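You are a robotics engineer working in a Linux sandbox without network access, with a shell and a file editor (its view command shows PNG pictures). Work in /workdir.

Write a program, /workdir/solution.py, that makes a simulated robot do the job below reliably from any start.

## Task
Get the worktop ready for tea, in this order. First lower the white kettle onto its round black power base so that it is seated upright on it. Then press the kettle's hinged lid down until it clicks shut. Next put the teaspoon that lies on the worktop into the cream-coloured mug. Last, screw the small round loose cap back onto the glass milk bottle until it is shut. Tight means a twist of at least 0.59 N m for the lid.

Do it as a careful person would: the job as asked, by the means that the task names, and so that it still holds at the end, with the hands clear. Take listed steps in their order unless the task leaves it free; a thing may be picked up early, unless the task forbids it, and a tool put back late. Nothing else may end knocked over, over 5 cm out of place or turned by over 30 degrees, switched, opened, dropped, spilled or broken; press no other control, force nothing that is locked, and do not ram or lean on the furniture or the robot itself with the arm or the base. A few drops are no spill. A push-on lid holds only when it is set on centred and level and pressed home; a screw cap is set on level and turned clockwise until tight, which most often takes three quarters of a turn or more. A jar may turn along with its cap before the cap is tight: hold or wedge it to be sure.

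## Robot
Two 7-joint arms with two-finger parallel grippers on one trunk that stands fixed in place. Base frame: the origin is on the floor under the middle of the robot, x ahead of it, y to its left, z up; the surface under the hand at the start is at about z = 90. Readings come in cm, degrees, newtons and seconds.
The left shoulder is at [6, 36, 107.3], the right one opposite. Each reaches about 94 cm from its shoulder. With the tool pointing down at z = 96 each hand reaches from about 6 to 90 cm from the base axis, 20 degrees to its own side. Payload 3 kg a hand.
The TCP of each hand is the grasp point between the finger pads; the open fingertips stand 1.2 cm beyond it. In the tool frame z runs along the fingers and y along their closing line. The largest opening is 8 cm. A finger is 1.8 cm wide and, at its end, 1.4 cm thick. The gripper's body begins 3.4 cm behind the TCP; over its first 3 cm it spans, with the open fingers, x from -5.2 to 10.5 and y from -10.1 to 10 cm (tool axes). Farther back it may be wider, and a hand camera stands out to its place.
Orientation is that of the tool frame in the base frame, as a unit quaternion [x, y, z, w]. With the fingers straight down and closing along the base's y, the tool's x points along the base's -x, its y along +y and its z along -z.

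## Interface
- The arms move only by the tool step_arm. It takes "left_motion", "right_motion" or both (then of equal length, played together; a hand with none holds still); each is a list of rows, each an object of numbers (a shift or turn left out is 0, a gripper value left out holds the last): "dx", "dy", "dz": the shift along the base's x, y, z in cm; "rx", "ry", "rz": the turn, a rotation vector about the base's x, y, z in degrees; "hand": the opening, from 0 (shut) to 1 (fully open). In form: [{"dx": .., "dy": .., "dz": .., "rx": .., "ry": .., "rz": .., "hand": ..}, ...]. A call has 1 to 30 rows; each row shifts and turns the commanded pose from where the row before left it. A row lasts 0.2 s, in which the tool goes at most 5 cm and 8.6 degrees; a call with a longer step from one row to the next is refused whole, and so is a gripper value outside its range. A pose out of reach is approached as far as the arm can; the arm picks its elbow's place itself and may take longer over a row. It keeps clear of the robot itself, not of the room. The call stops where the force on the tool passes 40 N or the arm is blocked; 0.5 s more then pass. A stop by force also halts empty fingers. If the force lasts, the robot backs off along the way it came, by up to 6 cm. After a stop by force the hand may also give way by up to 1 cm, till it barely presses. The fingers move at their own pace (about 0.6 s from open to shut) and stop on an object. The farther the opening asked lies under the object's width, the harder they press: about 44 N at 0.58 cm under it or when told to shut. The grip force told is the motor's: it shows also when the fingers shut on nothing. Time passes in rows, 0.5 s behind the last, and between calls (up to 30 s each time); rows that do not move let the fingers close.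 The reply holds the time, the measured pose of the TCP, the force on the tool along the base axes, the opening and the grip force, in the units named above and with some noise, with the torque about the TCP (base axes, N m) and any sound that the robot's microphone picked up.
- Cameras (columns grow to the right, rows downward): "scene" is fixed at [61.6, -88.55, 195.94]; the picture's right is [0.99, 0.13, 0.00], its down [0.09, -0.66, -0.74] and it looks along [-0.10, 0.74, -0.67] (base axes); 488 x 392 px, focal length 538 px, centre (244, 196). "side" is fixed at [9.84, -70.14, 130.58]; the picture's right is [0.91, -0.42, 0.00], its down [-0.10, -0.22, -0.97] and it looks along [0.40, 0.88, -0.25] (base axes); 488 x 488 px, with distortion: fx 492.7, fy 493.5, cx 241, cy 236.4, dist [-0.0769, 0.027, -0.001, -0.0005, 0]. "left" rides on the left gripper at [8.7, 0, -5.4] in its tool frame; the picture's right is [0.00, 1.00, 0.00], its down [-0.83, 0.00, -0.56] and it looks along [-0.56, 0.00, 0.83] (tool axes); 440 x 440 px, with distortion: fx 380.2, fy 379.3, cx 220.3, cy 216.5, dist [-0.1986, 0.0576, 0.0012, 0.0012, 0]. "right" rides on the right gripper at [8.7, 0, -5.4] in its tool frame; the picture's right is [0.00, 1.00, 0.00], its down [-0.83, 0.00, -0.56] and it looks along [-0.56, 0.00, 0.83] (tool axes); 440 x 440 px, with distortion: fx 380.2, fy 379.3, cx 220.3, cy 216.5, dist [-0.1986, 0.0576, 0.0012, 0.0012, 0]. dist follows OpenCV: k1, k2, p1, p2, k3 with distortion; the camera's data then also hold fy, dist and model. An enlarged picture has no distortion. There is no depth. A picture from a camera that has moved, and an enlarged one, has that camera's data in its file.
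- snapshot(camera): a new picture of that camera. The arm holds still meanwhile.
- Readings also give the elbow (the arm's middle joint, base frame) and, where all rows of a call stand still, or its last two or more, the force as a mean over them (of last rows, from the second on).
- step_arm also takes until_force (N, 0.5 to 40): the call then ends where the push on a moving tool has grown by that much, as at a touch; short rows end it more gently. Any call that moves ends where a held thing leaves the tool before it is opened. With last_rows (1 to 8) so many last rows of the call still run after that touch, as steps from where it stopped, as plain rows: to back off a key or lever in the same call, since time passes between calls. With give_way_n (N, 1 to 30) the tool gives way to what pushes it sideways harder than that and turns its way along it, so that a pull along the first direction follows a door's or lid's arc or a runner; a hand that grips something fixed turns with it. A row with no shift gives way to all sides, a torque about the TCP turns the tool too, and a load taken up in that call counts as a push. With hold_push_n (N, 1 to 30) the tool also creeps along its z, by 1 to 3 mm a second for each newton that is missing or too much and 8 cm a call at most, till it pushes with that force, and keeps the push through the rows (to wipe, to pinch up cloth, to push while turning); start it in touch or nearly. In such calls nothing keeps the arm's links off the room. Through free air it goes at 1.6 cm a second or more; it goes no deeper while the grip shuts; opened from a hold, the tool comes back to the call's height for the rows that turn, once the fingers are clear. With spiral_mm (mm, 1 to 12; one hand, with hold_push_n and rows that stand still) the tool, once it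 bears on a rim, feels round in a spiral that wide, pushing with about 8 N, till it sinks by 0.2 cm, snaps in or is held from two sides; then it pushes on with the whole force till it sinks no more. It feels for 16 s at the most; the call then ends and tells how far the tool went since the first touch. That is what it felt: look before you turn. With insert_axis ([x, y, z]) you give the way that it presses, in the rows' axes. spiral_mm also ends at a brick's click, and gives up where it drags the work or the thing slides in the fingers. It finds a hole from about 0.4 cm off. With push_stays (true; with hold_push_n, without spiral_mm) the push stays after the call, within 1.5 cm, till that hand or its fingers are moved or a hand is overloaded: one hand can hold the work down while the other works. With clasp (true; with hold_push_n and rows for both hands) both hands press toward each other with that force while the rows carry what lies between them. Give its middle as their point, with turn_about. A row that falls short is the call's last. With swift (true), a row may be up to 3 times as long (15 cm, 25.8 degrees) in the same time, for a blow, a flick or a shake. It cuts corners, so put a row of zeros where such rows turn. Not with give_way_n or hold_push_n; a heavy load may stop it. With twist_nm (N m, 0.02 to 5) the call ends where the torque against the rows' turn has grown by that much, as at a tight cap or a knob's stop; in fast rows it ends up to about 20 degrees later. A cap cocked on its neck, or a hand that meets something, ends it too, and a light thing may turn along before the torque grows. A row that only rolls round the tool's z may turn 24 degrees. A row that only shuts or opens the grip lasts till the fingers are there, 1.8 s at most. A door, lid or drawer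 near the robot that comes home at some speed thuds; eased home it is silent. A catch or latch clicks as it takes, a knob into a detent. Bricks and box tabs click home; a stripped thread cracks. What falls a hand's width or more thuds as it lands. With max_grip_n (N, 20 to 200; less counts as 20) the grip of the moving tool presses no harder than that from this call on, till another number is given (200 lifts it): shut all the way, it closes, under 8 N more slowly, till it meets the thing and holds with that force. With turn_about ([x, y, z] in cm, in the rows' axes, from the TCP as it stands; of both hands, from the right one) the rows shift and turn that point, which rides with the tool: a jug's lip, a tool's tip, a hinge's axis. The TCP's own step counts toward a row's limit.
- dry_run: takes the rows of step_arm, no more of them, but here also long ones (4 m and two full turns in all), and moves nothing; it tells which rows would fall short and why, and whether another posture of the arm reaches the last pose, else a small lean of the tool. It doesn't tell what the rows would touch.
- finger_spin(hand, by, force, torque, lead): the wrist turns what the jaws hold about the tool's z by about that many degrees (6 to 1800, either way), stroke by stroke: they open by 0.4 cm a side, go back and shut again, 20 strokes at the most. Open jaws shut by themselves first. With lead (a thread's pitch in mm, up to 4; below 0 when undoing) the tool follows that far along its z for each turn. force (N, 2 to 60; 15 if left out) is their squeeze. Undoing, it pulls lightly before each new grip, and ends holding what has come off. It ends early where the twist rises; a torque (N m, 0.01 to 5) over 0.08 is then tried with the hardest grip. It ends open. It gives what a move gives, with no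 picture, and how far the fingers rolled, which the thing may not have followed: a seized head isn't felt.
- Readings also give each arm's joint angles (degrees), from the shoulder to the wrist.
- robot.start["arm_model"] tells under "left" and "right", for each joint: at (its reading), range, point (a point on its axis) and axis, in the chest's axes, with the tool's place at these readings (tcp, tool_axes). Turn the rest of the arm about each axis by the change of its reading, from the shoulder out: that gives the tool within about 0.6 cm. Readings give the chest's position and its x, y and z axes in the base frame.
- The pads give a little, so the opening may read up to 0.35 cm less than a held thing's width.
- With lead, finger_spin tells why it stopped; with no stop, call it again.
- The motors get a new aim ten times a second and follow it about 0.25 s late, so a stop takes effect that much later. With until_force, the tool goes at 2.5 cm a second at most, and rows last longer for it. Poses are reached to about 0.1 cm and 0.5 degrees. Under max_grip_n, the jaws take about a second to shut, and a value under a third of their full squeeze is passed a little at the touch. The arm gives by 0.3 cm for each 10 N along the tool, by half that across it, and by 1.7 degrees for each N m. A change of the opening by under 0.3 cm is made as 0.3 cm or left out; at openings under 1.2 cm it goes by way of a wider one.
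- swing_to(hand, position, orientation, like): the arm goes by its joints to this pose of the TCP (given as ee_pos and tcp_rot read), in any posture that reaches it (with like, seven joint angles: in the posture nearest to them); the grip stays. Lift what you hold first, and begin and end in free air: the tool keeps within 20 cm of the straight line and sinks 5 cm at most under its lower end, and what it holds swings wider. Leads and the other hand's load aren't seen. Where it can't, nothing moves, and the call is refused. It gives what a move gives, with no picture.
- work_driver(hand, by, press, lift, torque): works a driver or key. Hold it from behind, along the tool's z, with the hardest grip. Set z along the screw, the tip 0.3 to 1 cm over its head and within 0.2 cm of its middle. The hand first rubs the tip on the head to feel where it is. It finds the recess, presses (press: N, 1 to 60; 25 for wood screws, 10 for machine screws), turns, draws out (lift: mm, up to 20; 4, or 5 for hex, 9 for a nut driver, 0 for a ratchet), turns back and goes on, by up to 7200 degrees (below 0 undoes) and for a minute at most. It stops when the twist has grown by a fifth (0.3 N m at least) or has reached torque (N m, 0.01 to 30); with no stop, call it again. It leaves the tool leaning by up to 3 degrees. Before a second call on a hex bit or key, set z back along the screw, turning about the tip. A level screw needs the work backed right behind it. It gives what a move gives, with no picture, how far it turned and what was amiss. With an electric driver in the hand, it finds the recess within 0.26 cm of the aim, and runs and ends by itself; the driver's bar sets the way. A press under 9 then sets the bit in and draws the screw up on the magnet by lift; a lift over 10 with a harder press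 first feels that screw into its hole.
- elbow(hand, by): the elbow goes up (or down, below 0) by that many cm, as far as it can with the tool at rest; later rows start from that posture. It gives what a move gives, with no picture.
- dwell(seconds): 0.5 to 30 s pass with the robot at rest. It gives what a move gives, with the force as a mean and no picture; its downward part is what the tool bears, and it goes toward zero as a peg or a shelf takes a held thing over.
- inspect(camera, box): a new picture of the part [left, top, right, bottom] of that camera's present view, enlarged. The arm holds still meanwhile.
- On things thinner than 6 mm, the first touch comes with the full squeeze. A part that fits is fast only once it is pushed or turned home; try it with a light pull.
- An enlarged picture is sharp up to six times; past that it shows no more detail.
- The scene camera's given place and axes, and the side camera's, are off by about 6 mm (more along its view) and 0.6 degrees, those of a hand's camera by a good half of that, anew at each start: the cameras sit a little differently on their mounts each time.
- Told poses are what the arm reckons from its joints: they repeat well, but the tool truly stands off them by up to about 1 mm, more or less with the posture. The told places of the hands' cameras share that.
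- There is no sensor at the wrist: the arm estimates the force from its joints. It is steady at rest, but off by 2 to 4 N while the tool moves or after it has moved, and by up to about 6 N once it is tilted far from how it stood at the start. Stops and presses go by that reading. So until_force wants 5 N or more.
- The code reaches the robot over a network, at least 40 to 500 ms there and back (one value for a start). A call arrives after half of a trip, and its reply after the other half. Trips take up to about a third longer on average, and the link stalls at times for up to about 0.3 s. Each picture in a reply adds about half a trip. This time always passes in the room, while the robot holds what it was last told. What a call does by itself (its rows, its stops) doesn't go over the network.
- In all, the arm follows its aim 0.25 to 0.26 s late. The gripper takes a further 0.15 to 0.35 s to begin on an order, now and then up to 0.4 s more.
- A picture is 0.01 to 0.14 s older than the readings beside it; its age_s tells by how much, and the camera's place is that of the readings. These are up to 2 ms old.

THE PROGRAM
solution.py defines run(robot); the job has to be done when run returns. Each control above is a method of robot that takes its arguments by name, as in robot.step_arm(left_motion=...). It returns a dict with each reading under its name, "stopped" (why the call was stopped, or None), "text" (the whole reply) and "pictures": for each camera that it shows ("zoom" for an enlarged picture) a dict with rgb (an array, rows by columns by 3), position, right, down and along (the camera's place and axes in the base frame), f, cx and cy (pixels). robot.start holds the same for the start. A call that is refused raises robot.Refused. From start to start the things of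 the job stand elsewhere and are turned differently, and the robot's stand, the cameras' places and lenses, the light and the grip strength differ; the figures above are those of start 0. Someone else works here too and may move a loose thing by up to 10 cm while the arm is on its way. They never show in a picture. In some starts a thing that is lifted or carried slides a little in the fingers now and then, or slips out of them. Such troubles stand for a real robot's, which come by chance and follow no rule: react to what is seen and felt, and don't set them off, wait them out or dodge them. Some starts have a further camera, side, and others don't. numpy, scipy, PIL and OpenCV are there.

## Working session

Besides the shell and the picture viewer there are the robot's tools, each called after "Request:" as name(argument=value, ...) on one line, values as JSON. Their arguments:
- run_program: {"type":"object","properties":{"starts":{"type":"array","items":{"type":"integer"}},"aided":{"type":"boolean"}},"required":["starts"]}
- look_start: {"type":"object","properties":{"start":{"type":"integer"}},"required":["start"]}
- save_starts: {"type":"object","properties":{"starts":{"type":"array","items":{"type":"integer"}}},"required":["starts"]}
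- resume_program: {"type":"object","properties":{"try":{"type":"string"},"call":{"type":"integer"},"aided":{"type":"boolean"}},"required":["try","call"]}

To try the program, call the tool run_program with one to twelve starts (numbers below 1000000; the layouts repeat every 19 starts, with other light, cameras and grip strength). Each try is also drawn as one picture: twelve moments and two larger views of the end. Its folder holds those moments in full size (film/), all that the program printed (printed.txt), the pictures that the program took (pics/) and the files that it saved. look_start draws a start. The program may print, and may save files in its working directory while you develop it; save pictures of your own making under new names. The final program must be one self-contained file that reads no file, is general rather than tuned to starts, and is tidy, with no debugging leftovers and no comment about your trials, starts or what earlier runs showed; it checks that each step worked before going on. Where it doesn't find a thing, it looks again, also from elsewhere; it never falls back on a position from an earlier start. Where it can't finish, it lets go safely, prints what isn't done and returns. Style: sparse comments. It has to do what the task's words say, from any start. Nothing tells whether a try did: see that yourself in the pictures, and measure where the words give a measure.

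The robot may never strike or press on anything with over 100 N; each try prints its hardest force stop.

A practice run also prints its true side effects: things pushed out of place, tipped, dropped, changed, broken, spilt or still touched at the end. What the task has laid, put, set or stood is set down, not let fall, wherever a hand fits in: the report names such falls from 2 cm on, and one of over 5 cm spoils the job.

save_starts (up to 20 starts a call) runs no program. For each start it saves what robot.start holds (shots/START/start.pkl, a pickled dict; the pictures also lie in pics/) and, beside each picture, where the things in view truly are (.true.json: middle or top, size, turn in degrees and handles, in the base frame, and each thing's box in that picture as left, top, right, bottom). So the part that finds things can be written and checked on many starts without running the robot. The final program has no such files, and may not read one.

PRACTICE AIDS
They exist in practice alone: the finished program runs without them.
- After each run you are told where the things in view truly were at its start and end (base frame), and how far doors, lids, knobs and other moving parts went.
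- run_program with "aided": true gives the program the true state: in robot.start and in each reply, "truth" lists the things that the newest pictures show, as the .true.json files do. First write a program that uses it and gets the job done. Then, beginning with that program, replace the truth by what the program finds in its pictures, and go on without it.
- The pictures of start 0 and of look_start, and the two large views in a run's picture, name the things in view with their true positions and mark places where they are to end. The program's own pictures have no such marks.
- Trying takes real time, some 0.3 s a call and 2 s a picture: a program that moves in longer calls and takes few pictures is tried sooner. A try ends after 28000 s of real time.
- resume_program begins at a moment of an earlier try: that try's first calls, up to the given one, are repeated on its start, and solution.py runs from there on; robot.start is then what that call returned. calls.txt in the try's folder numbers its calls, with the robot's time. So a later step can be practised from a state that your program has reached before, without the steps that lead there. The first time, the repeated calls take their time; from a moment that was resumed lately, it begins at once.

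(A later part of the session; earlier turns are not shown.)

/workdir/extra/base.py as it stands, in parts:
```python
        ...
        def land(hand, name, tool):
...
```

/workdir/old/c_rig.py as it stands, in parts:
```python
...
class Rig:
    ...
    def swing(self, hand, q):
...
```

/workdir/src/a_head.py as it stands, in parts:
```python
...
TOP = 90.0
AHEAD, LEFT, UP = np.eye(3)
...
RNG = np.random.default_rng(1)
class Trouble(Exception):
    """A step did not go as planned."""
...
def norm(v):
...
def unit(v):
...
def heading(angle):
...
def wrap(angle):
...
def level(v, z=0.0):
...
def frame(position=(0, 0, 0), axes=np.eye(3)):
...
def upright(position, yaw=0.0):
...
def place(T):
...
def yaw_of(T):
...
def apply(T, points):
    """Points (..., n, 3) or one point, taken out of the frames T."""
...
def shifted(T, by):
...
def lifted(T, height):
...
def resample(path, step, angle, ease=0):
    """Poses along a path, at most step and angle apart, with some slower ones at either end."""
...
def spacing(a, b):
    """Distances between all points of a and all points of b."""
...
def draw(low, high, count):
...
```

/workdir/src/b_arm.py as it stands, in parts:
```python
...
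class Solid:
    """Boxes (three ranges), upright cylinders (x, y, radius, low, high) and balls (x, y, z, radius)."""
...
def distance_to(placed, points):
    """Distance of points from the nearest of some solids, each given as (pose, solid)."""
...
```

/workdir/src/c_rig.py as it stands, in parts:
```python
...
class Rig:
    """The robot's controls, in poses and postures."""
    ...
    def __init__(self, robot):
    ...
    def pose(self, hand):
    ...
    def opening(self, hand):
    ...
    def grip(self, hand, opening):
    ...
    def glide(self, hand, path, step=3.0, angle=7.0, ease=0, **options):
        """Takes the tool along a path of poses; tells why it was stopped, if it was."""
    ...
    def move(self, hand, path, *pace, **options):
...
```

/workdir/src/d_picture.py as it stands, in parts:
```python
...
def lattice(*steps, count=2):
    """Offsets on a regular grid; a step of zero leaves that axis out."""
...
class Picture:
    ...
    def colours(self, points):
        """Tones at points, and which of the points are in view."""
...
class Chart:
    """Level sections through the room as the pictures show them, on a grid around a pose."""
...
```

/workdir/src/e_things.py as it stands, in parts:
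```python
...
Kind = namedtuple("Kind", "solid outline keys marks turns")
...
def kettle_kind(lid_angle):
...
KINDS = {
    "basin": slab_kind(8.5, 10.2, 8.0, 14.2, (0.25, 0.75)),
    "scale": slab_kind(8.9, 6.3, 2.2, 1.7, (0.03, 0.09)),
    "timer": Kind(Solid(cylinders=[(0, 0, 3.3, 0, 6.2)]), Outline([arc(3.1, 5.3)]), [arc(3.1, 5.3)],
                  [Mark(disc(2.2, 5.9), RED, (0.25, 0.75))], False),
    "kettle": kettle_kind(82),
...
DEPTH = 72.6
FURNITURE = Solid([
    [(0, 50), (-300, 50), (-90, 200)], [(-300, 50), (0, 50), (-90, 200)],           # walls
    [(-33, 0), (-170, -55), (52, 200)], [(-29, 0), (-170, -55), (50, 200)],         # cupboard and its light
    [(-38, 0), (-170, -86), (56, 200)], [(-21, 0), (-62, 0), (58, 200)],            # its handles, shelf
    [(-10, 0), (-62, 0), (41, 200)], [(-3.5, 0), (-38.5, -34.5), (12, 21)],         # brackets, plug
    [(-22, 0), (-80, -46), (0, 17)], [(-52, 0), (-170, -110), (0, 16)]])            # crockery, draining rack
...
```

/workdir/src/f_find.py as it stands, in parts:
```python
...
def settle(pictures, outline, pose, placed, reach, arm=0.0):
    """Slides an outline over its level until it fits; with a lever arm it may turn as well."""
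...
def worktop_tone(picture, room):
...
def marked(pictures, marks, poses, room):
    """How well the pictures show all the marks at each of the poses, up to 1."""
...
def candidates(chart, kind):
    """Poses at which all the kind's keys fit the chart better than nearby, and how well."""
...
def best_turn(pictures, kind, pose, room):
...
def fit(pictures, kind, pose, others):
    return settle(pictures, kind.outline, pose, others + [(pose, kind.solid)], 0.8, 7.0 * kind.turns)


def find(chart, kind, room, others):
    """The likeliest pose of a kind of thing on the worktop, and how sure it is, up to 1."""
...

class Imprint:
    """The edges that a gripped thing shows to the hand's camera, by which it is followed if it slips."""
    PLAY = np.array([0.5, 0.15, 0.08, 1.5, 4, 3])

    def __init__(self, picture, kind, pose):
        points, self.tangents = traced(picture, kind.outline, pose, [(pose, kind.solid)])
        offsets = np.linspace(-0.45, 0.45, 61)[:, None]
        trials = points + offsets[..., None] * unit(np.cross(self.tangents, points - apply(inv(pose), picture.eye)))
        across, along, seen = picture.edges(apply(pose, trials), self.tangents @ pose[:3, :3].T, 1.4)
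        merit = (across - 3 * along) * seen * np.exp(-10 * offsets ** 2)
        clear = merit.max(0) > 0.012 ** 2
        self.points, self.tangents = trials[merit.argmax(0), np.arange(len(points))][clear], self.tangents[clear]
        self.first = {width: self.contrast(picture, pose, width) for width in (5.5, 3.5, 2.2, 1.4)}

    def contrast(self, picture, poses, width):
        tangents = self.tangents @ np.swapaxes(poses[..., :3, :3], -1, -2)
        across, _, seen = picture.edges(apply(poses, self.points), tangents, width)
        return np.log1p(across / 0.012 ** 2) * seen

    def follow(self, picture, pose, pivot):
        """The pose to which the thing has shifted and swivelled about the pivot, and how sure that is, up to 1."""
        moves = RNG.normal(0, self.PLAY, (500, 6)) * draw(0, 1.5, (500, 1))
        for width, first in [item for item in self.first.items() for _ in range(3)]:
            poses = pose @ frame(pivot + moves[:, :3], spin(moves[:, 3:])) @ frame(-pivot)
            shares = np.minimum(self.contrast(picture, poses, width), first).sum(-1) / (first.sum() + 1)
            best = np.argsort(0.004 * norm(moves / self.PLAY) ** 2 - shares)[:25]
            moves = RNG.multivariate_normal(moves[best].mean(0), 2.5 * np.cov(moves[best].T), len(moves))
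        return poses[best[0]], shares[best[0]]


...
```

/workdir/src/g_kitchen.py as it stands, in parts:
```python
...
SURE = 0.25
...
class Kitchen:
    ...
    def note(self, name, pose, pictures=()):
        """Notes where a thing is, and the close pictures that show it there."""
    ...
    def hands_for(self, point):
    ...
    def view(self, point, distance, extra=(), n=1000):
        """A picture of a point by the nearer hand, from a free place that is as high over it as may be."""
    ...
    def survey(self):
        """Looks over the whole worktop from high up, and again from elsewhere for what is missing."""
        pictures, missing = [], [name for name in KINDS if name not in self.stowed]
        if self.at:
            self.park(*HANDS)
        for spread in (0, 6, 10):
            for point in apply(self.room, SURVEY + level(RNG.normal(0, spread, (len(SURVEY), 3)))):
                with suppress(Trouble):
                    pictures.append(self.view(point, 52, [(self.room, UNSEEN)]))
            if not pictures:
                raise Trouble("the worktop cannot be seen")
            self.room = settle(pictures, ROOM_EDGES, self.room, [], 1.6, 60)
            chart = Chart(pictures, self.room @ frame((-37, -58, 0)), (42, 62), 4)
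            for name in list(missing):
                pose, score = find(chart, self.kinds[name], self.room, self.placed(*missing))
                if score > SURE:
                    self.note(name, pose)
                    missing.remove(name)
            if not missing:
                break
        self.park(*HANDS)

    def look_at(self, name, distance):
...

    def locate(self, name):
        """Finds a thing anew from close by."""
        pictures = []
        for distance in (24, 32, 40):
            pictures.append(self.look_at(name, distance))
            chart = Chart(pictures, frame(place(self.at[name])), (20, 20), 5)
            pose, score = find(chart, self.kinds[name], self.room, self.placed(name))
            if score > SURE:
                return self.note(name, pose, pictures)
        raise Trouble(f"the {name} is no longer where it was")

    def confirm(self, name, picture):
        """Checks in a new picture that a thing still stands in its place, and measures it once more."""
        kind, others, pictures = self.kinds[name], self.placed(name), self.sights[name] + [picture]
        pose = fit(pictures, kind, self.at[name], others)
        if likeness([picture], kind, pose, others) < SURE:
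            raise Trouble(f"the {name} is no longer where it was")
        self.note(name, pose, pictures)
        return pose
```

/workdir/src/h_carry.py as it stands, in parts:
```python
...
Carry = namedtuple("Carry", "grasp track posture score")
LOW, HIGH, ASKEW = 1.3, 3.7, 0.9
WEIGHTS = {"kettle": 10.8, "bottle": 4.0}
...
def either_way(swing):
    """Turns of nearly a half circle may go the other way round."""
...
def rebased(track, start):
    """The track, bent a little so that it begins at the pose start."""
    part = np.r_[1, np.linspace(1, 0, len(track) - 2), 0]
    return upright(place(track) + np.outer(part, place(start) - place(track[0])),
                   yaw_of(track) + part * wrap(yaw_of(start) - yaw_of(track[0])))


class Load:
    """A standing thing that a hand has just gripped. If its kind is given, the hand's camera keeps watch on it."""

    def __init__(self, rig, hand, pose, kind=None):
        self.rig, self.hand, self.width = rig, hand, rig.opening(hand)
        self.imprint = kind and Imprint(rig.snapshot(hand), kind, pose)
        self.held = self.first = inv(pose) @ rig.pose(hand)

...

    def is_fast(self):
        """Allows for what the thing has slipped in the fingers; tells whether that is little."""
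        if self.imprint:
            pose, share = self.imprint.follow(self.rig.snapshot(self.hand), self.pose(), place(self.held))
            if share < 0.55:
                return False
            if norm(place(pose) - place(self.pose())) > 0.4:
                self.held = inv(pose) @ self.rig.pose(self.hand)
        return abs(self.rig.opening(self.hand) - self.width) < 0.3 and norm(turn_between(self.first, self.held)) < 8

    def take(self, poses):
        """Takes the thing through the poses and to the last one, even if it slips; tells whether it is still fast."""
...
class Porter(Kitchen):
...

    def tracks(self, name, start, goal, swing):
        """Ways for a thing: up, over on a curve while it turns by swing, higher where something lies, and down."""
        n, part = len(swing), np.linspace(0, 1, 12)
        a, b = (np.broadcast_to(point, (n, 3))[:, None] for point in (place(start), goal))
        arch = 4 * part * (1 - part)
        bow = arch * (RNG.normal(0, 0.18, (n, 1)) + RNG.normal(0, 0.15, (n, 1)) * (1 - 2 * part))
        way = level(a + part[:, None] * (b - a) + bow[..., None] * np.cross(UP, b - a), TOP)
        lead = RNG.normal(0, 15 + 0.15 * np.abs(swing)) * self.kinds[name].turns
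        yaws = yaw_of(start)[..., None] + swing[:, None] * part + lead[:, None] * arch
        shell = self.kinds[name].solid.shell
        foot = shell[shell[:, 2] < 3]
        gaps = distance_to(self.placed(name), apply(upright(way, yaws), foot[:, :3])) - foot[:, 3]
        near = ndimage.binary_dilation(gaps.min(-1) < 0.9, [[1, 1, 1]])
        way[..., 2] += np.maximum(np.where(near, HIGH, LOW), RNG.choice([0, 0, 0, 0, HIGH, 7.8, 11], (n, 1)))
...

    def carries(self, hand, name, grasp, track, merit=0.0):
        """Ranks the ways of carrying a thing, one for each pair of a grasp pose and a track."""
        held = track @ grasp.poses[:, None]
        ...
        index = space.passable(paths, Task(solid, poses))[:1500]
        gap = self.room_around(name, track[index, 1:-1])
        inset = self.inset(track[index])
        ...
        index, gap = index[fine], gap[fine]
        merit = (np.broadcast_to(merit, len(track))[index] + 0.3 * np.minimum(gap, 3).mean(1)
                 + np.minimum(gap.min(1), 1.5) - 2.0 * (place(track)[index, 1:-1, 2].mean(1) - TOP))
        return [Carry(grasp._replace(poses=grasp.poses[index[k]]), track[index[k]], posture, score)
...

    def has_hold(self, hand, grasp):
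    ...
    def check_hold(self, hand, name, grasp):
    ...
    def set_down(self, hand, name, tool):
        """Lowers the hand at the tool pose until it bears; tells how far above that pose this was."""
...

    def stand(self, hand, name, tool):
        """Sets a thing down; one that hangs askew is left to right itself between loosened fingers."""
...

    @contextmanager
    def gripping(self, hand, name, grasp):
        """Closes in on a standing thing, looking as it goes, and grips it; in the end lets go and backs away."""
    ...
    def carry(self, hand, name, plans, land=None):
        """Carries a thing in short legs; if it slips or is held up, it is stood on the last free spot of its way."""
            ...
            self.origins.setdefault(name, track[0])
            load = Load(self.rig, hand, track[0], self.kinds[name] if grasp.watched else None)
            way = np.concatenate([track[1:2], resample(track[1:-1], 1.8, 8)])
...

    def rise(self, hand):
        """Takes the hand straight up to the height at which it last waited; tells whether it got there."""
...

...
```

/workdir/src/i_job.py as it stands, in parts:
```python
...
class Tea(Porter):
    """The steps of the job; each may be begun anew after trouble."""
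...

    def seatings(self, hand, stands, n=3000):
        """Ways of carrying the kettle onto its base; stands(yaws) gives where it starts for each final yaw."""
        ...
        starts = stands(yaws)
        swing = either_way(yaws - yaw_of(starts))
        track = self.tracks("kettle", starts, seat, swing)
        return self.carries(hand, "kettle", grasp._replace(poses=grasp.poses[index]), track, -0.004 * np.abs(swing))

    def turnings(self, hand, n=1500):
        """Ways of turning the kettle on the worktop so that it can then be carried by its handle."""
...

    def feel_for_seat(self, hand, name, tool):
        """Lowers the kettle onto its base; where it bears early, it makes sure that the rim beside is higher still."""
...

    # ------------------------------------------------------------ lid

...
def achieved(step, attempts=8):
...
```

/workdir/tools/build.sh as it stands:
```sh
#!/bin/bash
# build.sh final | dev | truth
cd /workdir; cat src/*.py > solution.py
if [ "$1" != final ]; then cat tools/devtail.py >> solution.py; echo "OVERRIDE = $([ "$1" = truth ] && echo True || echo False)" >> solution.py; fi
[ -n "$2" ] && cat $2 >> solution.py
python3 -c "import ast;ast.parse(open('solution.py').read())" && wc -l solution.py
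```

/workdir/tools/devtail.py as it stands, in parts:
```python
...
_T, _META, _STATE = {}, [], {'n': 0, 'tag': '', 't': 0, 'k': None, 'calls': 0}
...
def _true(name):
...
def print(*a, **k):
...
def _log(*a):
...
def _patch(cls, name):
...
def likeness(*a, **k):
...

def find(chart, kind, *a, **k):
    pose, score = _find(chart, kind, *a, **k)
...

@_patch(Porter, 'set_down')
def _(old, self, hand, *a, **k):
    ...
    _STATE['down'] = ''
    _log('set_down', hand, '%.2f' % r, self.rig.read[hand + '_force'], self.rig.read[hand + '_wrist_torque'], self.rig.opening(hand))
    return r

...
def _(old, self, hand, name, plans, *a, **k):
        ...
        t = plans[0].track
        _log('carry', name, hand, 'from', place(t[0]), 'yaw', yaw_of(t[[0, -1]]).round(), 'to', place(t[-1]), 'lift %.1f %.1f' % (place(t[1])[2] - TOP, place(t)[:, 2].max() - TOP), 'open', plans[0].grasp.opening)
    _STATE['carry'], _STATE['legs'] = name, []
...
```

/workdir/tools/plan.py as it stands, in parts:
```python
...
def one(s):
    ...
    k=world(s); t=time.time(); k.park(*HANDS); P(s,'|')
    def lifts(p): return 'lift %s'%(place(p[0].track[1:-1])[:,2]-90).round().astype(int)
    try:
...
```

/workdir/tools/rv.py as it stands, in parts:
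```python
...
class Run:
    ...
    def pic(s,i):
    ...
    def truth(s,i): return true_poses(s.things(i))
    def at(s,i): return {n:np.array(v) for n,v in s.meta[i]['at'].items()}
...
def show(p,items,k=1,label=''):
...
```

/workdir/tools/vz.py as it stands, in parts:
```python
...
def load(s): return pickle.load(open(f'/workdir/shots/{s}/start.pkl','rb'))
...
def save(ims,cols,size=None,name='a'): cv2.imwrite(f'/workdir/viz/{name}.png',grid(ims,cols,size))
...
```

View /workdir/viz/a.png

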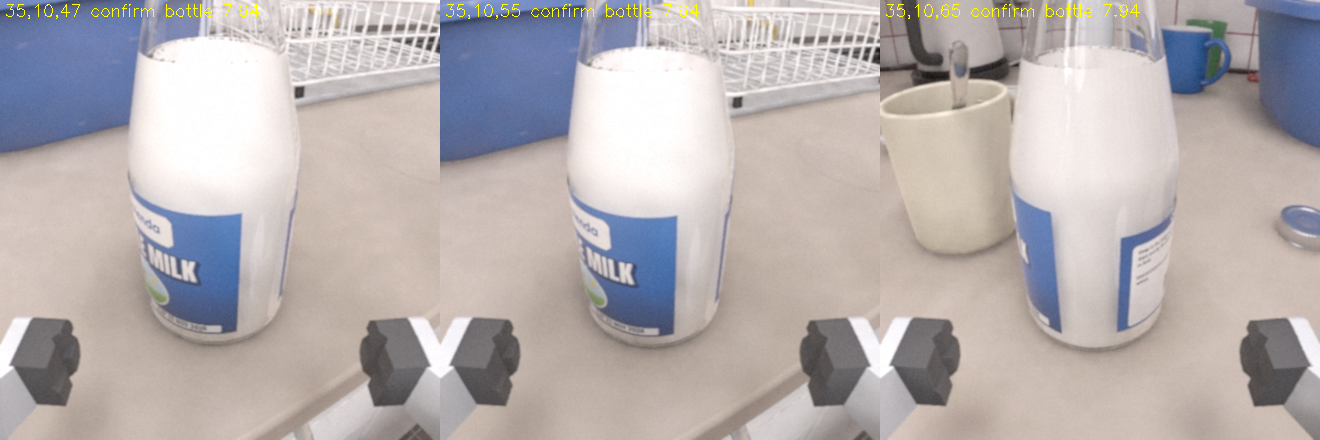

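```bash
cd /workdir; cat > exp/conf.py <<'EOF'
import sys; sys.path.insert(0,'/workdir/tools')
from rv import *
import multiprocessing as mp
def one(d):
    n,s=os.path.basename(d).split('_start'); R=Run(n,s); out=[]
    for i,m in enumerate(R.meta):
        if m['tag']=='confirm bottle':
            p=R.pic(i); T=R.truth(i)['bottle']; kind=KINDS['bottle']
            good=likeness([p],kind,fit([p],kind,T,[]),[])
            bad=[]
            for k in range(8):
                sh=RNG.uniform(2,10)*heading(RNG.uniform(0,360)); bad.append(likeness([p],kind,fit([p],kind,shifted(T,sh),[]),[]))
            out.append((n,s,i,p.pose[2,2],good,bad))
    return out
ds=[d for d in sorted(glob.glob('/workdir/runs/0*_start*')) if os.path.basename(d)[:3] in('018','025','026') or d.endswith('035_start10')]
with mp.Pool(2) as pool: res=sum(pool.map(one,ds),[])
for side in (True,False):
    r=[x for x in res if (x[3]>-0.68)==side]
    g=np.array([x[4] for x in r]); b=np.concatenate([x[5] for x in r])
    print('side' if side else 'top',len(r),'good',np.sort(g)[:10].round(2),'bad',[(t,(b>t).mean().round(3)) for t in (.12,.15,.18,.2,.25)])
EOF
OMP_NUM_THREADS=1 python3 exp/conf.py
```

```text
side 34 good [0.35 0.38 0.38 0.39 0.39 0.4  0.41 0.43 0.43 0.44] bad [(0.12, np.float64(0.18)), (0.15, np.float64(0.121)), (0.18, np.float64(0.085)), (0.2, np.float64(0.055)), (0.25, np.float64(0.033))]
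top 60 good [0.34 0.35 0.37 0.4  0.41 0.42 0.42 0.43 0.43 0.43] bad [(0.12, np.float64(0.154)), (0.15, np.float64(0.11)), (0.18, np.float64(0.075)), (0.2, np.float64(0.058)), (0.25, np.float64(0.031))]
```

```bash
cd /workdir; cat > exp/conf2.py <<'EOF'
import sys; sys.path.insert(0,'/workdir/tools')
from rv import *
R=Run(35,10); kind=KINDS['bottle']; ims=[]
for i in (46,54,64):
    p=R.pic(i); T=R.truth(i)['bottle']; A=R.at(i)['bottle']
    for nm,s in (('truth',T),('prior',A)):
        f=fit([p],kind,s,[]); print(i,nm,(place(s)-place(T)).round(2),(place(f)-place(T)).round(2),'%.2f -> %.2f'%(likeness([p],kind,s,[]),likeness([p],kind,f,[])), 'view',p.pose[:3,2].round(2))
        if nm=='prior': ims.append(show(p,[(kind,f)],1.2,str(i)))
save(ims,3)
EOF
python3 exp/conf2.py
```

```text
46 truth [0. 0. 0.] [-0.   0.1  0. ] 0.36 -> 0.39 view [ 0.7  -0.4  -0.59]
46 prior [ 0.1  -0.34  0.  ] [ 1.27 -0.39  0.  ] 0.15 -> 0.24 view [ 0.7  -0.4  -0.59]
54 truth [0. 0. 0.] [-0.   0.1  0. ] 0.33 -> 0.35 view [ 0.71 -0.41 -0.57]
54 prior [-0.16 -0.29  0.  ] [-0.01  0.11  0.  ] 0.17 -> 0.36 view [ 0.71 -0.41 -0.57]
64 truth [0. 0. 0.] [0.16 0.09 0.  ] 0.48 -> 0.46 view [ 0.83  0.1  -0.55]
64 prior [ 0.17 -0.23  0.  ] [0.17 0.1  0.  ] 0.23 -> 0.45 view [ 0.83  0.1  -0.55]
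```

View /workdir/viz/a.png

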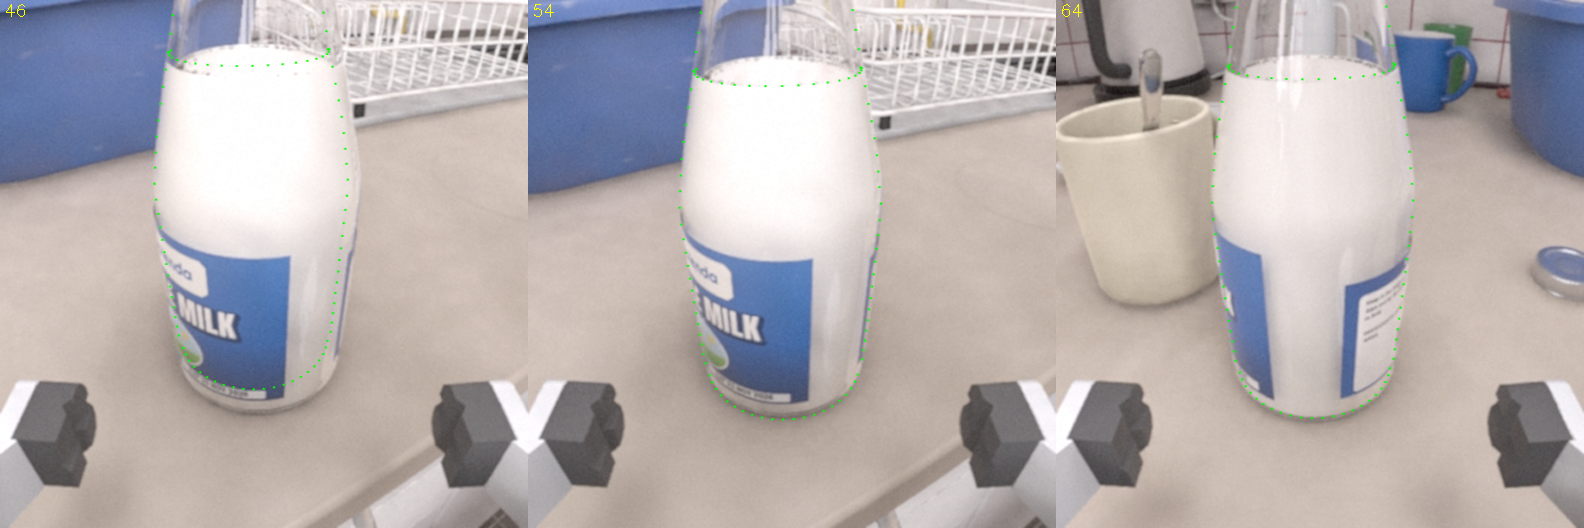

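```bash
cd /workdir; python3 - <<'EOF'
def sub(path, old, new):
    s = open(path).read()
    assert s.count(old) == 1, (path, old)
    open(path, 'w').write(s.replace(old, new))
sub('src/f_find.py', '''    return settle(pictures, kind.outline, pose, others + [(pose, kind.solid)], 0.8, 7.0 * kind.turns)
''', '''    """The better of a wide and a narrow search, as strong edges nearby may draw the wide one off."""
    placed = others + [(pose, kind.solid)]
    return max((settle(pictures, kind.outline, pose, placed, reach, 7.0 * kind.turns) for reach in (0.8, 0.35)),
               key=lambda settled: likeness(pictures, kind, settled, others))
''')
sub('src/g_kitchen.py', '''        kind, others, pictures = self.kinds[name], self.placed(name), self.sights[name] + [picture]
        pose = fit(pictures, kind, self.at[name], others)
        if likeness([picture], kind, pose, others) < SURE:
            raise Trouble(f"the {name} is no longer where it was")
        self.note(name, pose, pictures)
        return pose
''', '''        kind, others = self.kinds[name], self.placed(name)
        for pictures in (self.sights[name] + [picture], [picture]):
            pose = fit(pictures, kind, self.at[name], others)
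            if likeness([picture], kind, pose, others) > SURE:
                self.note(name, pose, pictures)
                return pose
        raise Trouble(f"the {name} is no longer where it was")
''')
EOF
cat tools/vz.py | head -30; cat > exp/yaw.py <<'EOF'
import sys; sys.path.insert(0,'/workdir/tools')
from rv import *
R=Run(35,13); kind=KINDS['kettle']
for rng in (range(31,36),range(61,66),range(81,86)):
    ps=[R.pic(i) for i in rng]; T=R.truth(rng[-1])['kettle']; room=np.array(R.meta[rng[-1]+1]['room'])
    chart=Chart(ps, room @ frame((-37, -58, 0)), (42, 62), 4)
    poses,scores=candidates(chart,kind); d=norm(place(poses)-place(T)); k=np.argsort(d)[:3]; print('cands',d[k].round(1),scores[k].round(2),'max',scores.max().round(2))
    f=fit(ps,kind,T,[]); print('true: like %.2f marked %.2f'%(likeness(ps,kind,f,[]),marked(ps,kind.marks,f,room)))
    pose,s=find(chart,kind,room,[]); print('found',place(pose)-place(T),wrap(yaw_of(pose)-yaw_of(T)),s)
    if rng[0]==31: ims=[show(p,[(kind,pose)],1,'') for p in ps[:3]]
    else: ims+=[show(p,[(kind,T)],1,'') for p in ps[:3]]
save(ims,3)
EOF
python3 exp/yaw.py
```

```text
import sys; sys.path.insert(0,'/workdir/tools')
from core import *
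from grid import grid
import pickle,json,glob,time
np.set_printoptions(precision=2,suppress=True,linewidth=200)
def load(s): return pickle.load(open(f'/workdir/shots/{s}/start.pkl','rb'))
def truth(s):
    th={}
    for f in glob.glob(f'/workdir/shots/{s}/pics/*.true.json'):
        for t in json.load(open(f))['things']: th[t['name']]=t
    return th
def raw(path):
    p=json.load(open(path[:-4]+'.json')); p['rgb']=cv2.imread(path)[:,:,::-1].copy(); return p
def bright(rgb,g=.65): return (255*(rgb[:,:,::-1]/255.)**g).astype(np.uint8).copy()
def overlay(rgb,pix,k=2,col=(0,255,0),im=None):
    if im is None: im=cv2.resize(bright(rgb),None,fx=k,fy=k,interpolation=cv2.INTER_CUBIC)
    for u in pix.reshape(-1,2): cv2.circle(im,tuple(((u+.5)*k*16-8).astype(int).tolist()),8,col,-1,cv2.LINE_AA,4)
    return im
def save(ims,cols,size=None,name='a'): cv2.imwrite(f'/workdir/viz/{name}.png',grid(ims,cols,size))
TIMER={0:(69,48),1:(69,53),2:(64,58),3:(69,53),4:(64,48),6:(69,48),7:(74,48),8:(69,53),9:(69,53),10:(69,48),11:(74,48),12:(74,53),13:(74,48),14:(69,53),16:(64,48),17:(64,48),18:(69,53)}
def true_room(s):
    s%=19
    return (upright([44,124.2,90],45) if s in(5,15) else upright([TIMER[s][0]+40.5,TIMER[s][1]+7.5,90],0))@frame([0,1.4,0])
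def tool(d,h): return frame(d[h+'_ee_pos'],Rotation.from_quat(d[h+'_tcp_rot']).as_matrix())
def startpics(d):
    out=[]
    for h in HANDS:
        data=d['pictures'][h]; T=tool(d,h); m=true_mount(data,inv(T)@camera_pose(data),8); p=Picture(data,T@m); p.rgb=data['rgb']
        for s in(-1,1): p.blank(apply(T,(FINGER_HULL+[0,4,0])*[1,s,1]))
        out.append(p)
cands [0.5 6.7 8.9] [0.45 0.09 0.21] max 0.45
true: like 0.53 marked 0.65
found [ 0.34 -0.39  0.  ] 160.91232342673504 0.4002461335204909
cands [0.7 3.3 3.6] [0.36 0.25 0.08] max 0.48
true: like 0.56 marked 0.65
found [-31.13 -36.74   0.  ] 161.07015108121675 0.016127236594522733
cands [0.3 1.7 2. ] [0.17 0.17 0.15] max 0.43
true: like 0.53 marked 1.00
found [-9.23  1.28  0.  ] 104.44262587702582 0.012023934485157269
```

View /workdir/viz/a.png

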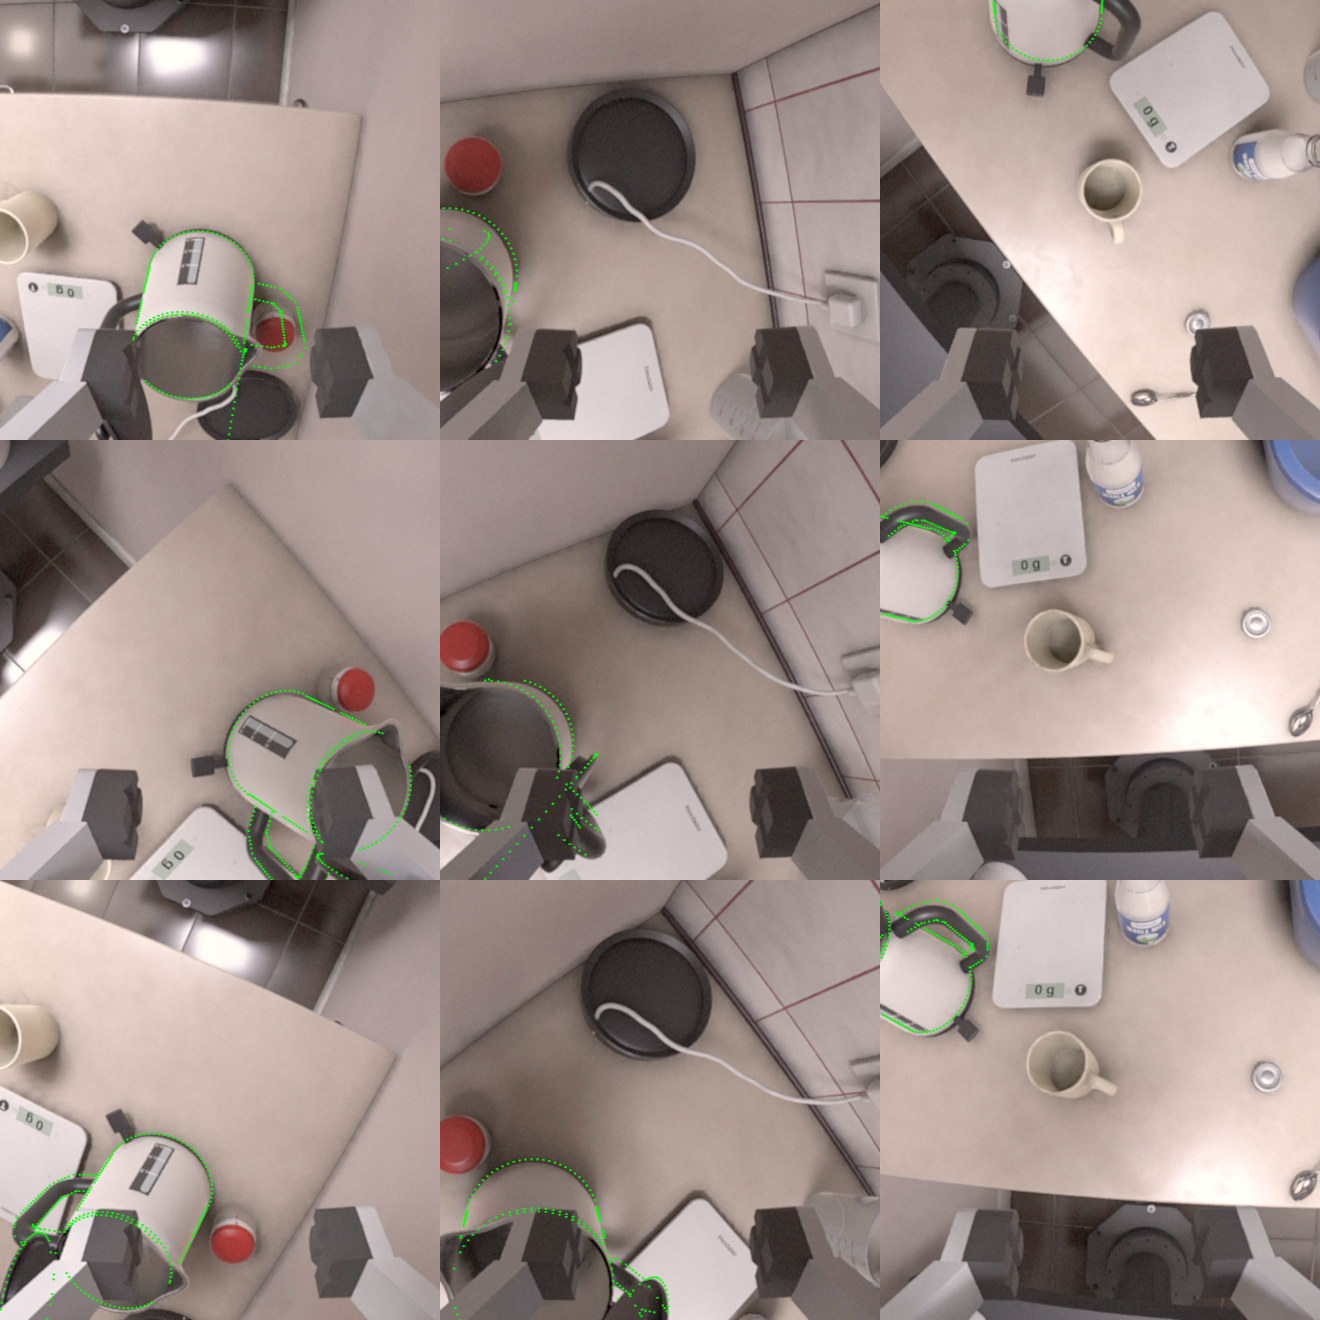

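```bash
cd /workdir; cp -r src old/src_035; python3 - <<'EOF'
def sub(path, old, new):
    s = open(path).read()
    assert s.count(old) == 1, (path, old)
    open(path, 'w').write(s.replace(old, new))
def between(path, a, b, new):
    s = open(path).read()
    i, j = s.index(a), s.index(b)
    assert i < j
    open(path, 'w').write(s[:i] + new + s[j:])
f, g, h, j = ('src/%s.py' % n for n in ('f_find', 'g_kitchen', 'h_carry', 'i_job'))

between(f, 'def find(chart, kind', 'class Imprint', '''def find(chart, kind, room, others, known):
    """The likeliest pose of a kind of thing on the worktop and how sure it is; a known pose is favoured."""
    def rated(guess, favour=1.0):
        pose = fit(pictures, kind, guess, others)
        return pose, favour * likeness(pictures, kind, pose, others) * marked(pictures, kind.marks, pose, room)

    pictures, (poses, scores) = chart.pictures, candidates(chart, kind)
    spots = place(inv(room) @ poses)
    free = (spots[:, 0] > -DEPTH) & (distance_to([(room, FURNITURE), *others], place(poses) + 0.8 * UP) > 0)
    poses, scores, found = poses[free], scores[free], [(None, 0.0) if known is None else rated(known, 1.2)]
    if not len(poses):
        return found[0]
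    free_turn = kind.turns and len(kind.keys) == 1
    trials = poses[:, None] @ upright((0, 0, 0), np.arange(0, 360, 15 if free_turn else 360))
    scores = scores * marked(pictures, kind.marks, trials, room).max(1)
    for k in np.argsort(-scores)[:4]:
        if scores[k] > 0.5 * scores.max():
            found.append(rated(best_turn(pictures, kind, poses[k], room) if free_turn else poses[k]))
    return max(found, key=lambda pair: pair[1])


def cord_over(picture, base, room):
    """Points at which the white cord shows against the kettle's dark base."""
    grid = lattice(0.2, 0.2, 0, count=45).reshape(91, 91, 3)
    points = apply(base, grid + 2.5 * UP)
    tones, seen = picture.colours(points)
    glare = 2 * tones[..., 0] - ndimage.grey_opening(tones[..., 0], 9) - worktop_tone(picture, room)[0]
    return points[(glare * seen > 1.15) & (norm(grid) < 8.2)][::4]


''')
sub(g, 'self.room, self.placed(*missing))', 'self.room, self.placed(*missing), self.at.get(name))')
between(g, '    def locate(self', '    def confirm(self', '''    def locate(self, name):
        """Finds a thing anew from close by."""
        pictures = []
        for distance in (24, 32, 40):
            with suppress(Trouble):
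                pictures.append(self.look_at(name, distance))
                chart = Chart(pictures, frame(place(self.at[name])), (20, 20), 5)
                pose, score = find(chart, self.kinds[name], self.room, self.placed(name), self.at[name])
                if score > SURE:
                    return self.note(name, pose, pictures)
        raise Trouble(f"the {name} is not to be found")

''')

sub(h, 'part = np.r_[1, np.linspace(1, 0, len(track) - 2), 0]', 'part = np.r_[1, np.linspace(1, 0, len(track) - 3), 0, 0]')
between(h, '    def tracks(self', '    def carries(self', '''    def tracks(self, name, start, goal, swing, entry=0.0):
        """Ways for a thing: up, over on a curve while it turns by swing, down at the entry's offset, to the goal."""
        n, part = len(swing), np.linspace(0, 1, 12)
        a, b, c = (np.broadcast_to(point, (n, 3))[:, None] for point in (place(start), goal + entry, goal))
        arch = 4 * part * (1 - part)
        bow = arch * (RNG.normal(0, 0.18, (n, 1)) + RNG.normal(0, 0.15, (n, 1)) * (1 - 2 * part))
        way = level(a + part[:, None] * (b - a) + bow[..., None] * np.cross(UP, b - a), TOP)
        lead = RNG.normal(0, 15 + 0.15 * np.abs(swing)) * self.kinds[name].turns
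        yaws = yaw_of(start)[..., None] + swing[:, None] * part + lead[:, None] * arch
        shell = self.kinds[name].solid.shell
        foot = shell[shell[:, 2] < 3]
        points, lifts = apply(upright(way, yaws), foot[:, :3]), np.full(yaws.shape, LIFTS[0])
        for tried, higher in zip([0, *LIFTS[1:]], LIFTS[1:]):
            gaps = distance_to(self.placed(name), points + tried * UP) - foot[:, 3]
            lifts[ndimage.binary_dilation(gaps.min(-1) < 0.9, [[1, 1, 1]])] = higher
        way[..., 2] += np.maximum(lifts, RNG.choice(LIFTS, (n, 1), p=[0.55, 0.15, 0.15, 0.15]))
        return upright(np.concatenate([a, way, b, c], 1), np.pad(yaws, ((0, 0), (1, 2)), "edge"))

''')
sub(h, 'LOW, HIGH, ASKEW = 1.3, 3.7, 0.9', 'LIFTS, ASKEW = (1.3, 3.7, 7.8, 11.0), 0.9')
sub(h, 'track[index, 1:-1])', 'track[index, 1:-2])')
sub(h, 'place(track)[index, 1:-1, 2]', 'place(track)[index, 1:-2, 2]')
sub(h, '''    def __init__(self, rig, hand, pose, kind=None):
        self.rig, self.hand, self.width = rig, hand, rig.opening(hand)
''', '''    def __init__(self, rig, hand, name, pose, kind=None):
        self.rig, self.hand, self.name, self.width = rig, hand, name, rig.opening(hand)
''')
between(h, '    def stand(self', '    @contextmanager\n    def gripping', '''    def stand(self, load, pose):
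        """Sets a load down; one that hangs askew is left to right itself between loosened fingers."""
        rig, hand, tool = self.rig, load.hand, pose @ load.held
        if self.set_down(hand, load.name, tool) > ASKEW:
            rig.grip(hand, rig.opening(hand) + 0.8)
            rig.glide(hand, tool, 0.2, until_force=12)
        else:
            rig.glide(hand, lifted(rig.pose(hand), np.clip(place(tool)[2] - place(rig.pose(hand))[2], -0.5, -0.1)), 0.1)

''')
between(h, '            load = Load(self.rig', '    def rise(self', '''            load = Load(self.rig, hand, name, track[0], self.kinds[name] if grasp.watched else None)
            way, retreat = np.concatenate([track[1:2], resample(track[1:-2], 1.8, 8)]), [track[1], track[0]]
            try:
                for leg in np.split(way, range(1, len(way), 3)):
                    fast, end = load.take(leg), leg[-1]
                    retreat = [end, lifted(end, -LIFTS[0])] if place(end)[2] < TOP + 1.4 else [end, *retreat]
                    if not fast:
                        raise Trouble(f"the {name} slid in the fingers")
                land(load, *track[-2:]) if land else self.stand(load, track[-1])
                self.note(name, load.upright_at(place(track[-1])[2]))
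            except Trouble:
                with suppress(Trouble):
                    for pose in retreat[:-1]:
                        self.check_hold(hand, name, grasp)
                        load.take(pose[None])
                self.note(name, load.upright_at(place(retreat[-1])[2]))
                if self.has_hold(hand, grasp):
                    self.stand(load, self.at[name])
                raise

''')
sub(h, '''    def is_fast(self):''', '''    def upright_at(self, height):
        return upright(level(place(self.pose()), height), yaw_of(self.pose()))

    def is_fast(self):''')

sub(j, '''    def seatings(self, hand, stands, n=3000):''', '''    def entries(self, n):
        """Offsets from the base's middle at which the kettle can come down clear of a cord that crosses it."""
        if "cord" not in self.at:
            return np.zeros((n, 3))
        offsets = draw(2.5, 12, (3000, 1)) * heading(draw(0, 360, 3000))
        cord = level(self.kinds["cord"].solid.balls)
        return np.resize(offsets[spacing(offsets, cord).min(1) > 9.3], (n, 3))

    def seatings(self, hand, stands, n=3000):''')
sub(j, '''        swing = either_way(yaws - yaw_of(starts))
        track = self.tracks("kettle", starts, seat, swing)
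        return self.carries(hand, "kettle", grasp._replace(poses=grasp.poses[index]), track, -0.004 * np.abs(swing))
''', '''        swing, entries = either_way(yaws - yaw_of(starts)), self.entries(n)
        track, merit = self.tracks("kettle", starts, seat, swing, entries), -0.004 * np.abs(swing) - norm(entries)
        return self.carries(hand, "kettle", grasp._replace(poses=grasp.poses[index]), track, merit)
''')
between(j, '    def feel_for_seat(', '    # ------------------------------------------------------------ lid', '''    def feel_for_seat(self, load, entry, seat):
        """Lowers the kettle onto its base; where it bears early, it makes sure that the rim beside is higher still."""
        hand = load.hand

        def probe(pose):
            self.rig.move(hand, np.array([lifted(load.pose(), 1.2), lifted(pose, 2.0)]) @ load.held, 0.5, ease=1)
            return self.set_down(hand, "kettle", pose @ load.held)

        height = self.set_down(hand, "kettle", entry @ load.held)
        if "cord" in self.at:
            way = place(seat) - place(entry)
            self.rig.move(hand, lifted(np.array([entry, shifted(seat, 0.6 * unit(way))]), height + 0.4) @ load.held, 0.3)
            load.take(lifted(seat, height + 0.4)[None])
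            height = self.set_down(hand, "kettle", seat @ load.held)
        if 0.15 < height < ASKEW:
            if probe(shifted(seat, 3 * unit(level(self.rig.arms[hand].shoulder - place(seat))))) < height + 0.25:
                raise Trouble("the base's recess is not to be felt")
            height = probe(seat)
        if not -0.8 < height < ASKEW:
            raise Trouble("the kettle does not meet its base")
        self.rig.move(hand, lifted(self.rig.pose(hand), -0.15))

    def locate_base(self):
        """Finds the base anew, and notes its cord as an obstacle if that crosses it."""
        self.locate("base")
        cord = cord_over(self.sights["base"][-1], self.at["base"], self.room) - place(self.at["base"])
        if len(cord) > 2:
            self.kinds["cord"] = Kind(Solid(balls=[(x, y, z, 0.6) for x, y, _ in cord for z in (3, 4.7)]), *[None] * 4)
            self.note("cord", frame(place(self.at["base"])))

    def locate_kettle(self):
        if self.rig.clicks:
            self.kinds["kettle"] = kettle_kind(0)
        self.locate("kettle")

    def seat_kettle(self):
        self.at.pop("cord", None)
        self.survey()
        self.locate_kettle()
        if "base" not in self.stowed:
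            self.locate_base()
        hand = self.hands_for(place(self.at["base"]))[0]
        plans = self.seatings(hand, lambda _: self.at["kettle"])
        if not plans:
            self.carry(hand, "kettle", self.turnings(hand))
            self.locate_kettle()
            plans = self.seatings(hand, lambda _: self.at["kettle"])
        self.carry(hand, "kettle", plans, self.feel_for_seat)
        self.at.pop("cord", None)
        self.stowed |= {"kettle", "base"}
        self.locate_kettle()
        if norm(level(place(self.at["kettle"]) - place(self.at["base"]))) > 1.5:
            raise Trouble("the kettle is not seated on its base")

''')
d = 'tools/devtail.py'
sub(d, "'lift %.1f %.1f' % (place(t[1])[2] - TOP, place(t)[:, 2].max() - TOP), 'open', plans[0].grasp.opening)", "'entry', (place(t[-2]) - place(t[-1]))[:2].round(1), 'lifts', (place(t)[1:-2, 2] - TOP).round().astype(int), 'open', plans[0].grasp.opening)")
sub(d, """self.rig.read[hand + '_wrist_torque'], self.rig.opening(hand))
""", """self.rig.read[hand + '_wrist_torque'], self.rig.opening(hand), *(_kb() if a[0] == 'kettle' else []))
""")
sub(d, """@_patch(Porter, 'set_down')""", """def _kb():
    k, b = _T.get('kettle'), _T.get('kettle base')
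    return ['| kettle', place(_true('kettle')), 't', k.get('tilt'), 'base', place(_true('base')), 'yaw', b.get('yaw'), 't', b.get('tilt')] if k and b else []


@_patch(Porter, 'set_down')""")
EOF
cat > extra/kettle_only.py <<'EOF'


def run(robot):
    try:
        tea = Tea(Rig(robot))
        achieved(tea.seat_kettle, 2)
        _log('final', *_kb())
        for k in range(2):
            _STATE['tag'] = 'after'
            tea.view(place(tea.at['base']) + 3 * UP + [0, -6 * k, 0], 40)
    finally:
        _json.dump(_META, open('meta.json', 'w'))
EOF
sed -i 's/track\[1:-1\]/track[1:-2]/' tools/plan.py; cat tools/core.py | head -20; tools/build.sh dev extra/kettle_only.py
```

```text
import glob
for _f in sorted(glob.glob('/workdir/src/*.py')):
    exec(compile(open(_f).read(),_f,'exec'),globals())
2122 solution.py
```

Request:
run_program(starts=[13,18], aided=true)

```text
start 13: the program ran to its end; ended at 208 s after 90 calls; force stops 0; side effects: none; picture: runs/036_start13/film.png
truly, at the start (base frame, cm): kettle middle [52.4, 41.2, 99.8], turned -62.0 degrees; kettle base top [92.6, 44.6, 91.7], turned 120.0 degrees; kettle lid middle [53.4, 39.3, 115.6], turned to 81.8 degrees (shut 0.0, open 82.0); teaspoon middle [48.8, -25.5, 90.7], turned 142.0 degrees; mug middle [59.3, 8.7, 94.7], turned -114.0 degrees; glass milk bottle middle [82.8, 0.5, 99.4], turned -81.0 degrees; kettle switch middle [44.9, 34.6, 92.2], turned to 0.0 degrees (shut 0.0, open 14.0)
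truly, at the end (base frame, cm): kettle middle [63.6, 34.6, 99.8], turned -67.0 degrees; kettle base top [92.6, 44.6, 91.7], turned 120.0 degrees; kettle lid middle [62.5, 37.1, 109.9], turned to -0.0 degrees (shut 0.0, open 82.0); teaspoon middle [48.8, -25.5, 90.7], turned 142.0 degrees; mug middle [59.3, 8.7, 94.7], turned -114.0 degrees; glass milk bottle middle [82.8, 0.5, 99.4], turned -81.0 degrees; kettle base cord middle [98.3, 30.3, 96.5]; kettle base plug middle [113.8, 21.0, 107.0], turned -90.0 degrees; kettle base middle [92.6, 44.6, 91.1], turned 140.0 degrees; kitchen scale middle [80.5, 15.0, 90.9], turned -90.0 degrees; dial middle [74.0, 48.0, 94.8], turned to 0.0 degrees (shut 0.0, open 355.0); kitchen timer middle [74.0, 48.0, 91.7], turned -75.0 degrees; measuring jug middle [103.0, 2.0, 97.2], turned -120.0 degrees; glass storage jar middle [105.0, 46.0, 159.2], turned -90.0 degrees; kettle switch middle [55.7, 28.5, 92.2], turned to 0.0 degrees (shut 0.0, open 14.0)
truly, parts that move: kettle lid turns from 0 (shut) to 82 (open) degrees: 81.8 at the start, -0 to 81.8 on the way, -0 at the end; kettle switch turns from 0 (shut) to 14 (open) degrees: 0 at the start, 0 to 0 on the way, 0 at the end; dial turns from 0 (shut) to 355 (open) degrees: 0 at the start, 0 to 0 on the way, 0 at the end; kitchen scale tare button slides from 0 (shut) to 2 (open) mm: -0 at the start, -0 to -0 on the way, -0 at the end
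seat_kettle: the kettle slid in the fingers
seat_kettle: there is no way to carry the kettle

start 18: the program ran to its end; ended at 287 s after 156 calls; force stops 0; side effects: none; picture: runs/036_start18/film.png
truly, at the start (base frame, cm): kettle middle [49.7, 35.3, 99.8], turned -90.0 degrees; kettle base top [95.4, 52.1, 91.7], turned 37.0 degrees; kettle lid middle [49.8, 33.2, 115.6], turned to 81.8 degrees (shut 0.0, open 82.0); teaspoon middle [72.3, 2.1, 90.7], turned 45.0 degrees; mug middle [64.9, 36.1, 94.7], turned 97.0 degrees; glass milk bottle middle [45.1, 8.0, 99.4], turned 86.0 degrees; lid middle [55.0, -12.0, 90.6], turned -90.0 degrees; kettle switch middle [40.1, 32.9, 92.2], turned to 0.0 degrees (shut 0.0, open 14.0)
truly, at the end (base frame, cm): kettle middle [50.5, 32.8, 99.8], turned -49.0 degrees; kettle base top [99.4, 51.8, 91.7], turned 14.0 degrees; kettle lid middle [48.7, 34.9, 109.9], turned to -0.0 degrees (shut 0.0, open 82.0); teaspoon middle [72.3, 2.1, 90.7], turned 45.0 degrees; mug middle [64.9, 36.1, 94.7], turned 97.0 degrees; glass milk bottle middle [45.1, 8.0, 99.4], turned 86.0 degrees; kettle base plug middle [108.8, 26.0, 107.0], turned -90.0 degrees; kettle base cord middle [101.3, 42.4, 96.6]; tea box middle [100.0, 37.0, 154.9], turned -87.0 degrees; kettle base middle [99.4, 51.8, 91.1], turned 34.0 degrees; dial middle [69.0, 53.0, 94.8], turned to 0.0 degrees (shut 0.0, open 355.0); kitchen scale middle [75.5, 20.0, 90.9], turned -90.0 degrees; salt shaker middle [100.0, 24.0, 155.4], turned -90.0 degrees; kitchen timer middle [69.0, 53.0, 91.7], turned -75.0 degrees; measuring jug middle [98.0, 7.0, 97.2], turned -120.0 degrees; kitchen scale tare button middle [66.9, 14.5, 91.9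], slid to -0.0 (shut 0.0, open 0.2)
truly, parts that move: kettle lid turns from 0 (shut) to 82 (open) degrees: 81.8 at the start, -0 to 82 on the way, -0 at the end; kettle switch turns from 0 (shut) to 14 (open) degrees: 0 at the start, 0 to 0 on the way, 0 at the end; dial turns from 0 (shut) to 355 (open) degrees: 0 at the start, 0 to 0 on the way, 0 at the end; kitchen scale tare button slides from 0 (shut) to 2 (open) mm: -0 at the start, -0 to -0 on the way, -0 at the end; left crockery cupboard door turns from 0 (shut) to 108 (open) degrees: 0 at the start, 0 to 0 on the way, 0 at the end
seat_kettle: the base's recess is not to be felt
seat_kettle: there is no way to carry the kettle
```

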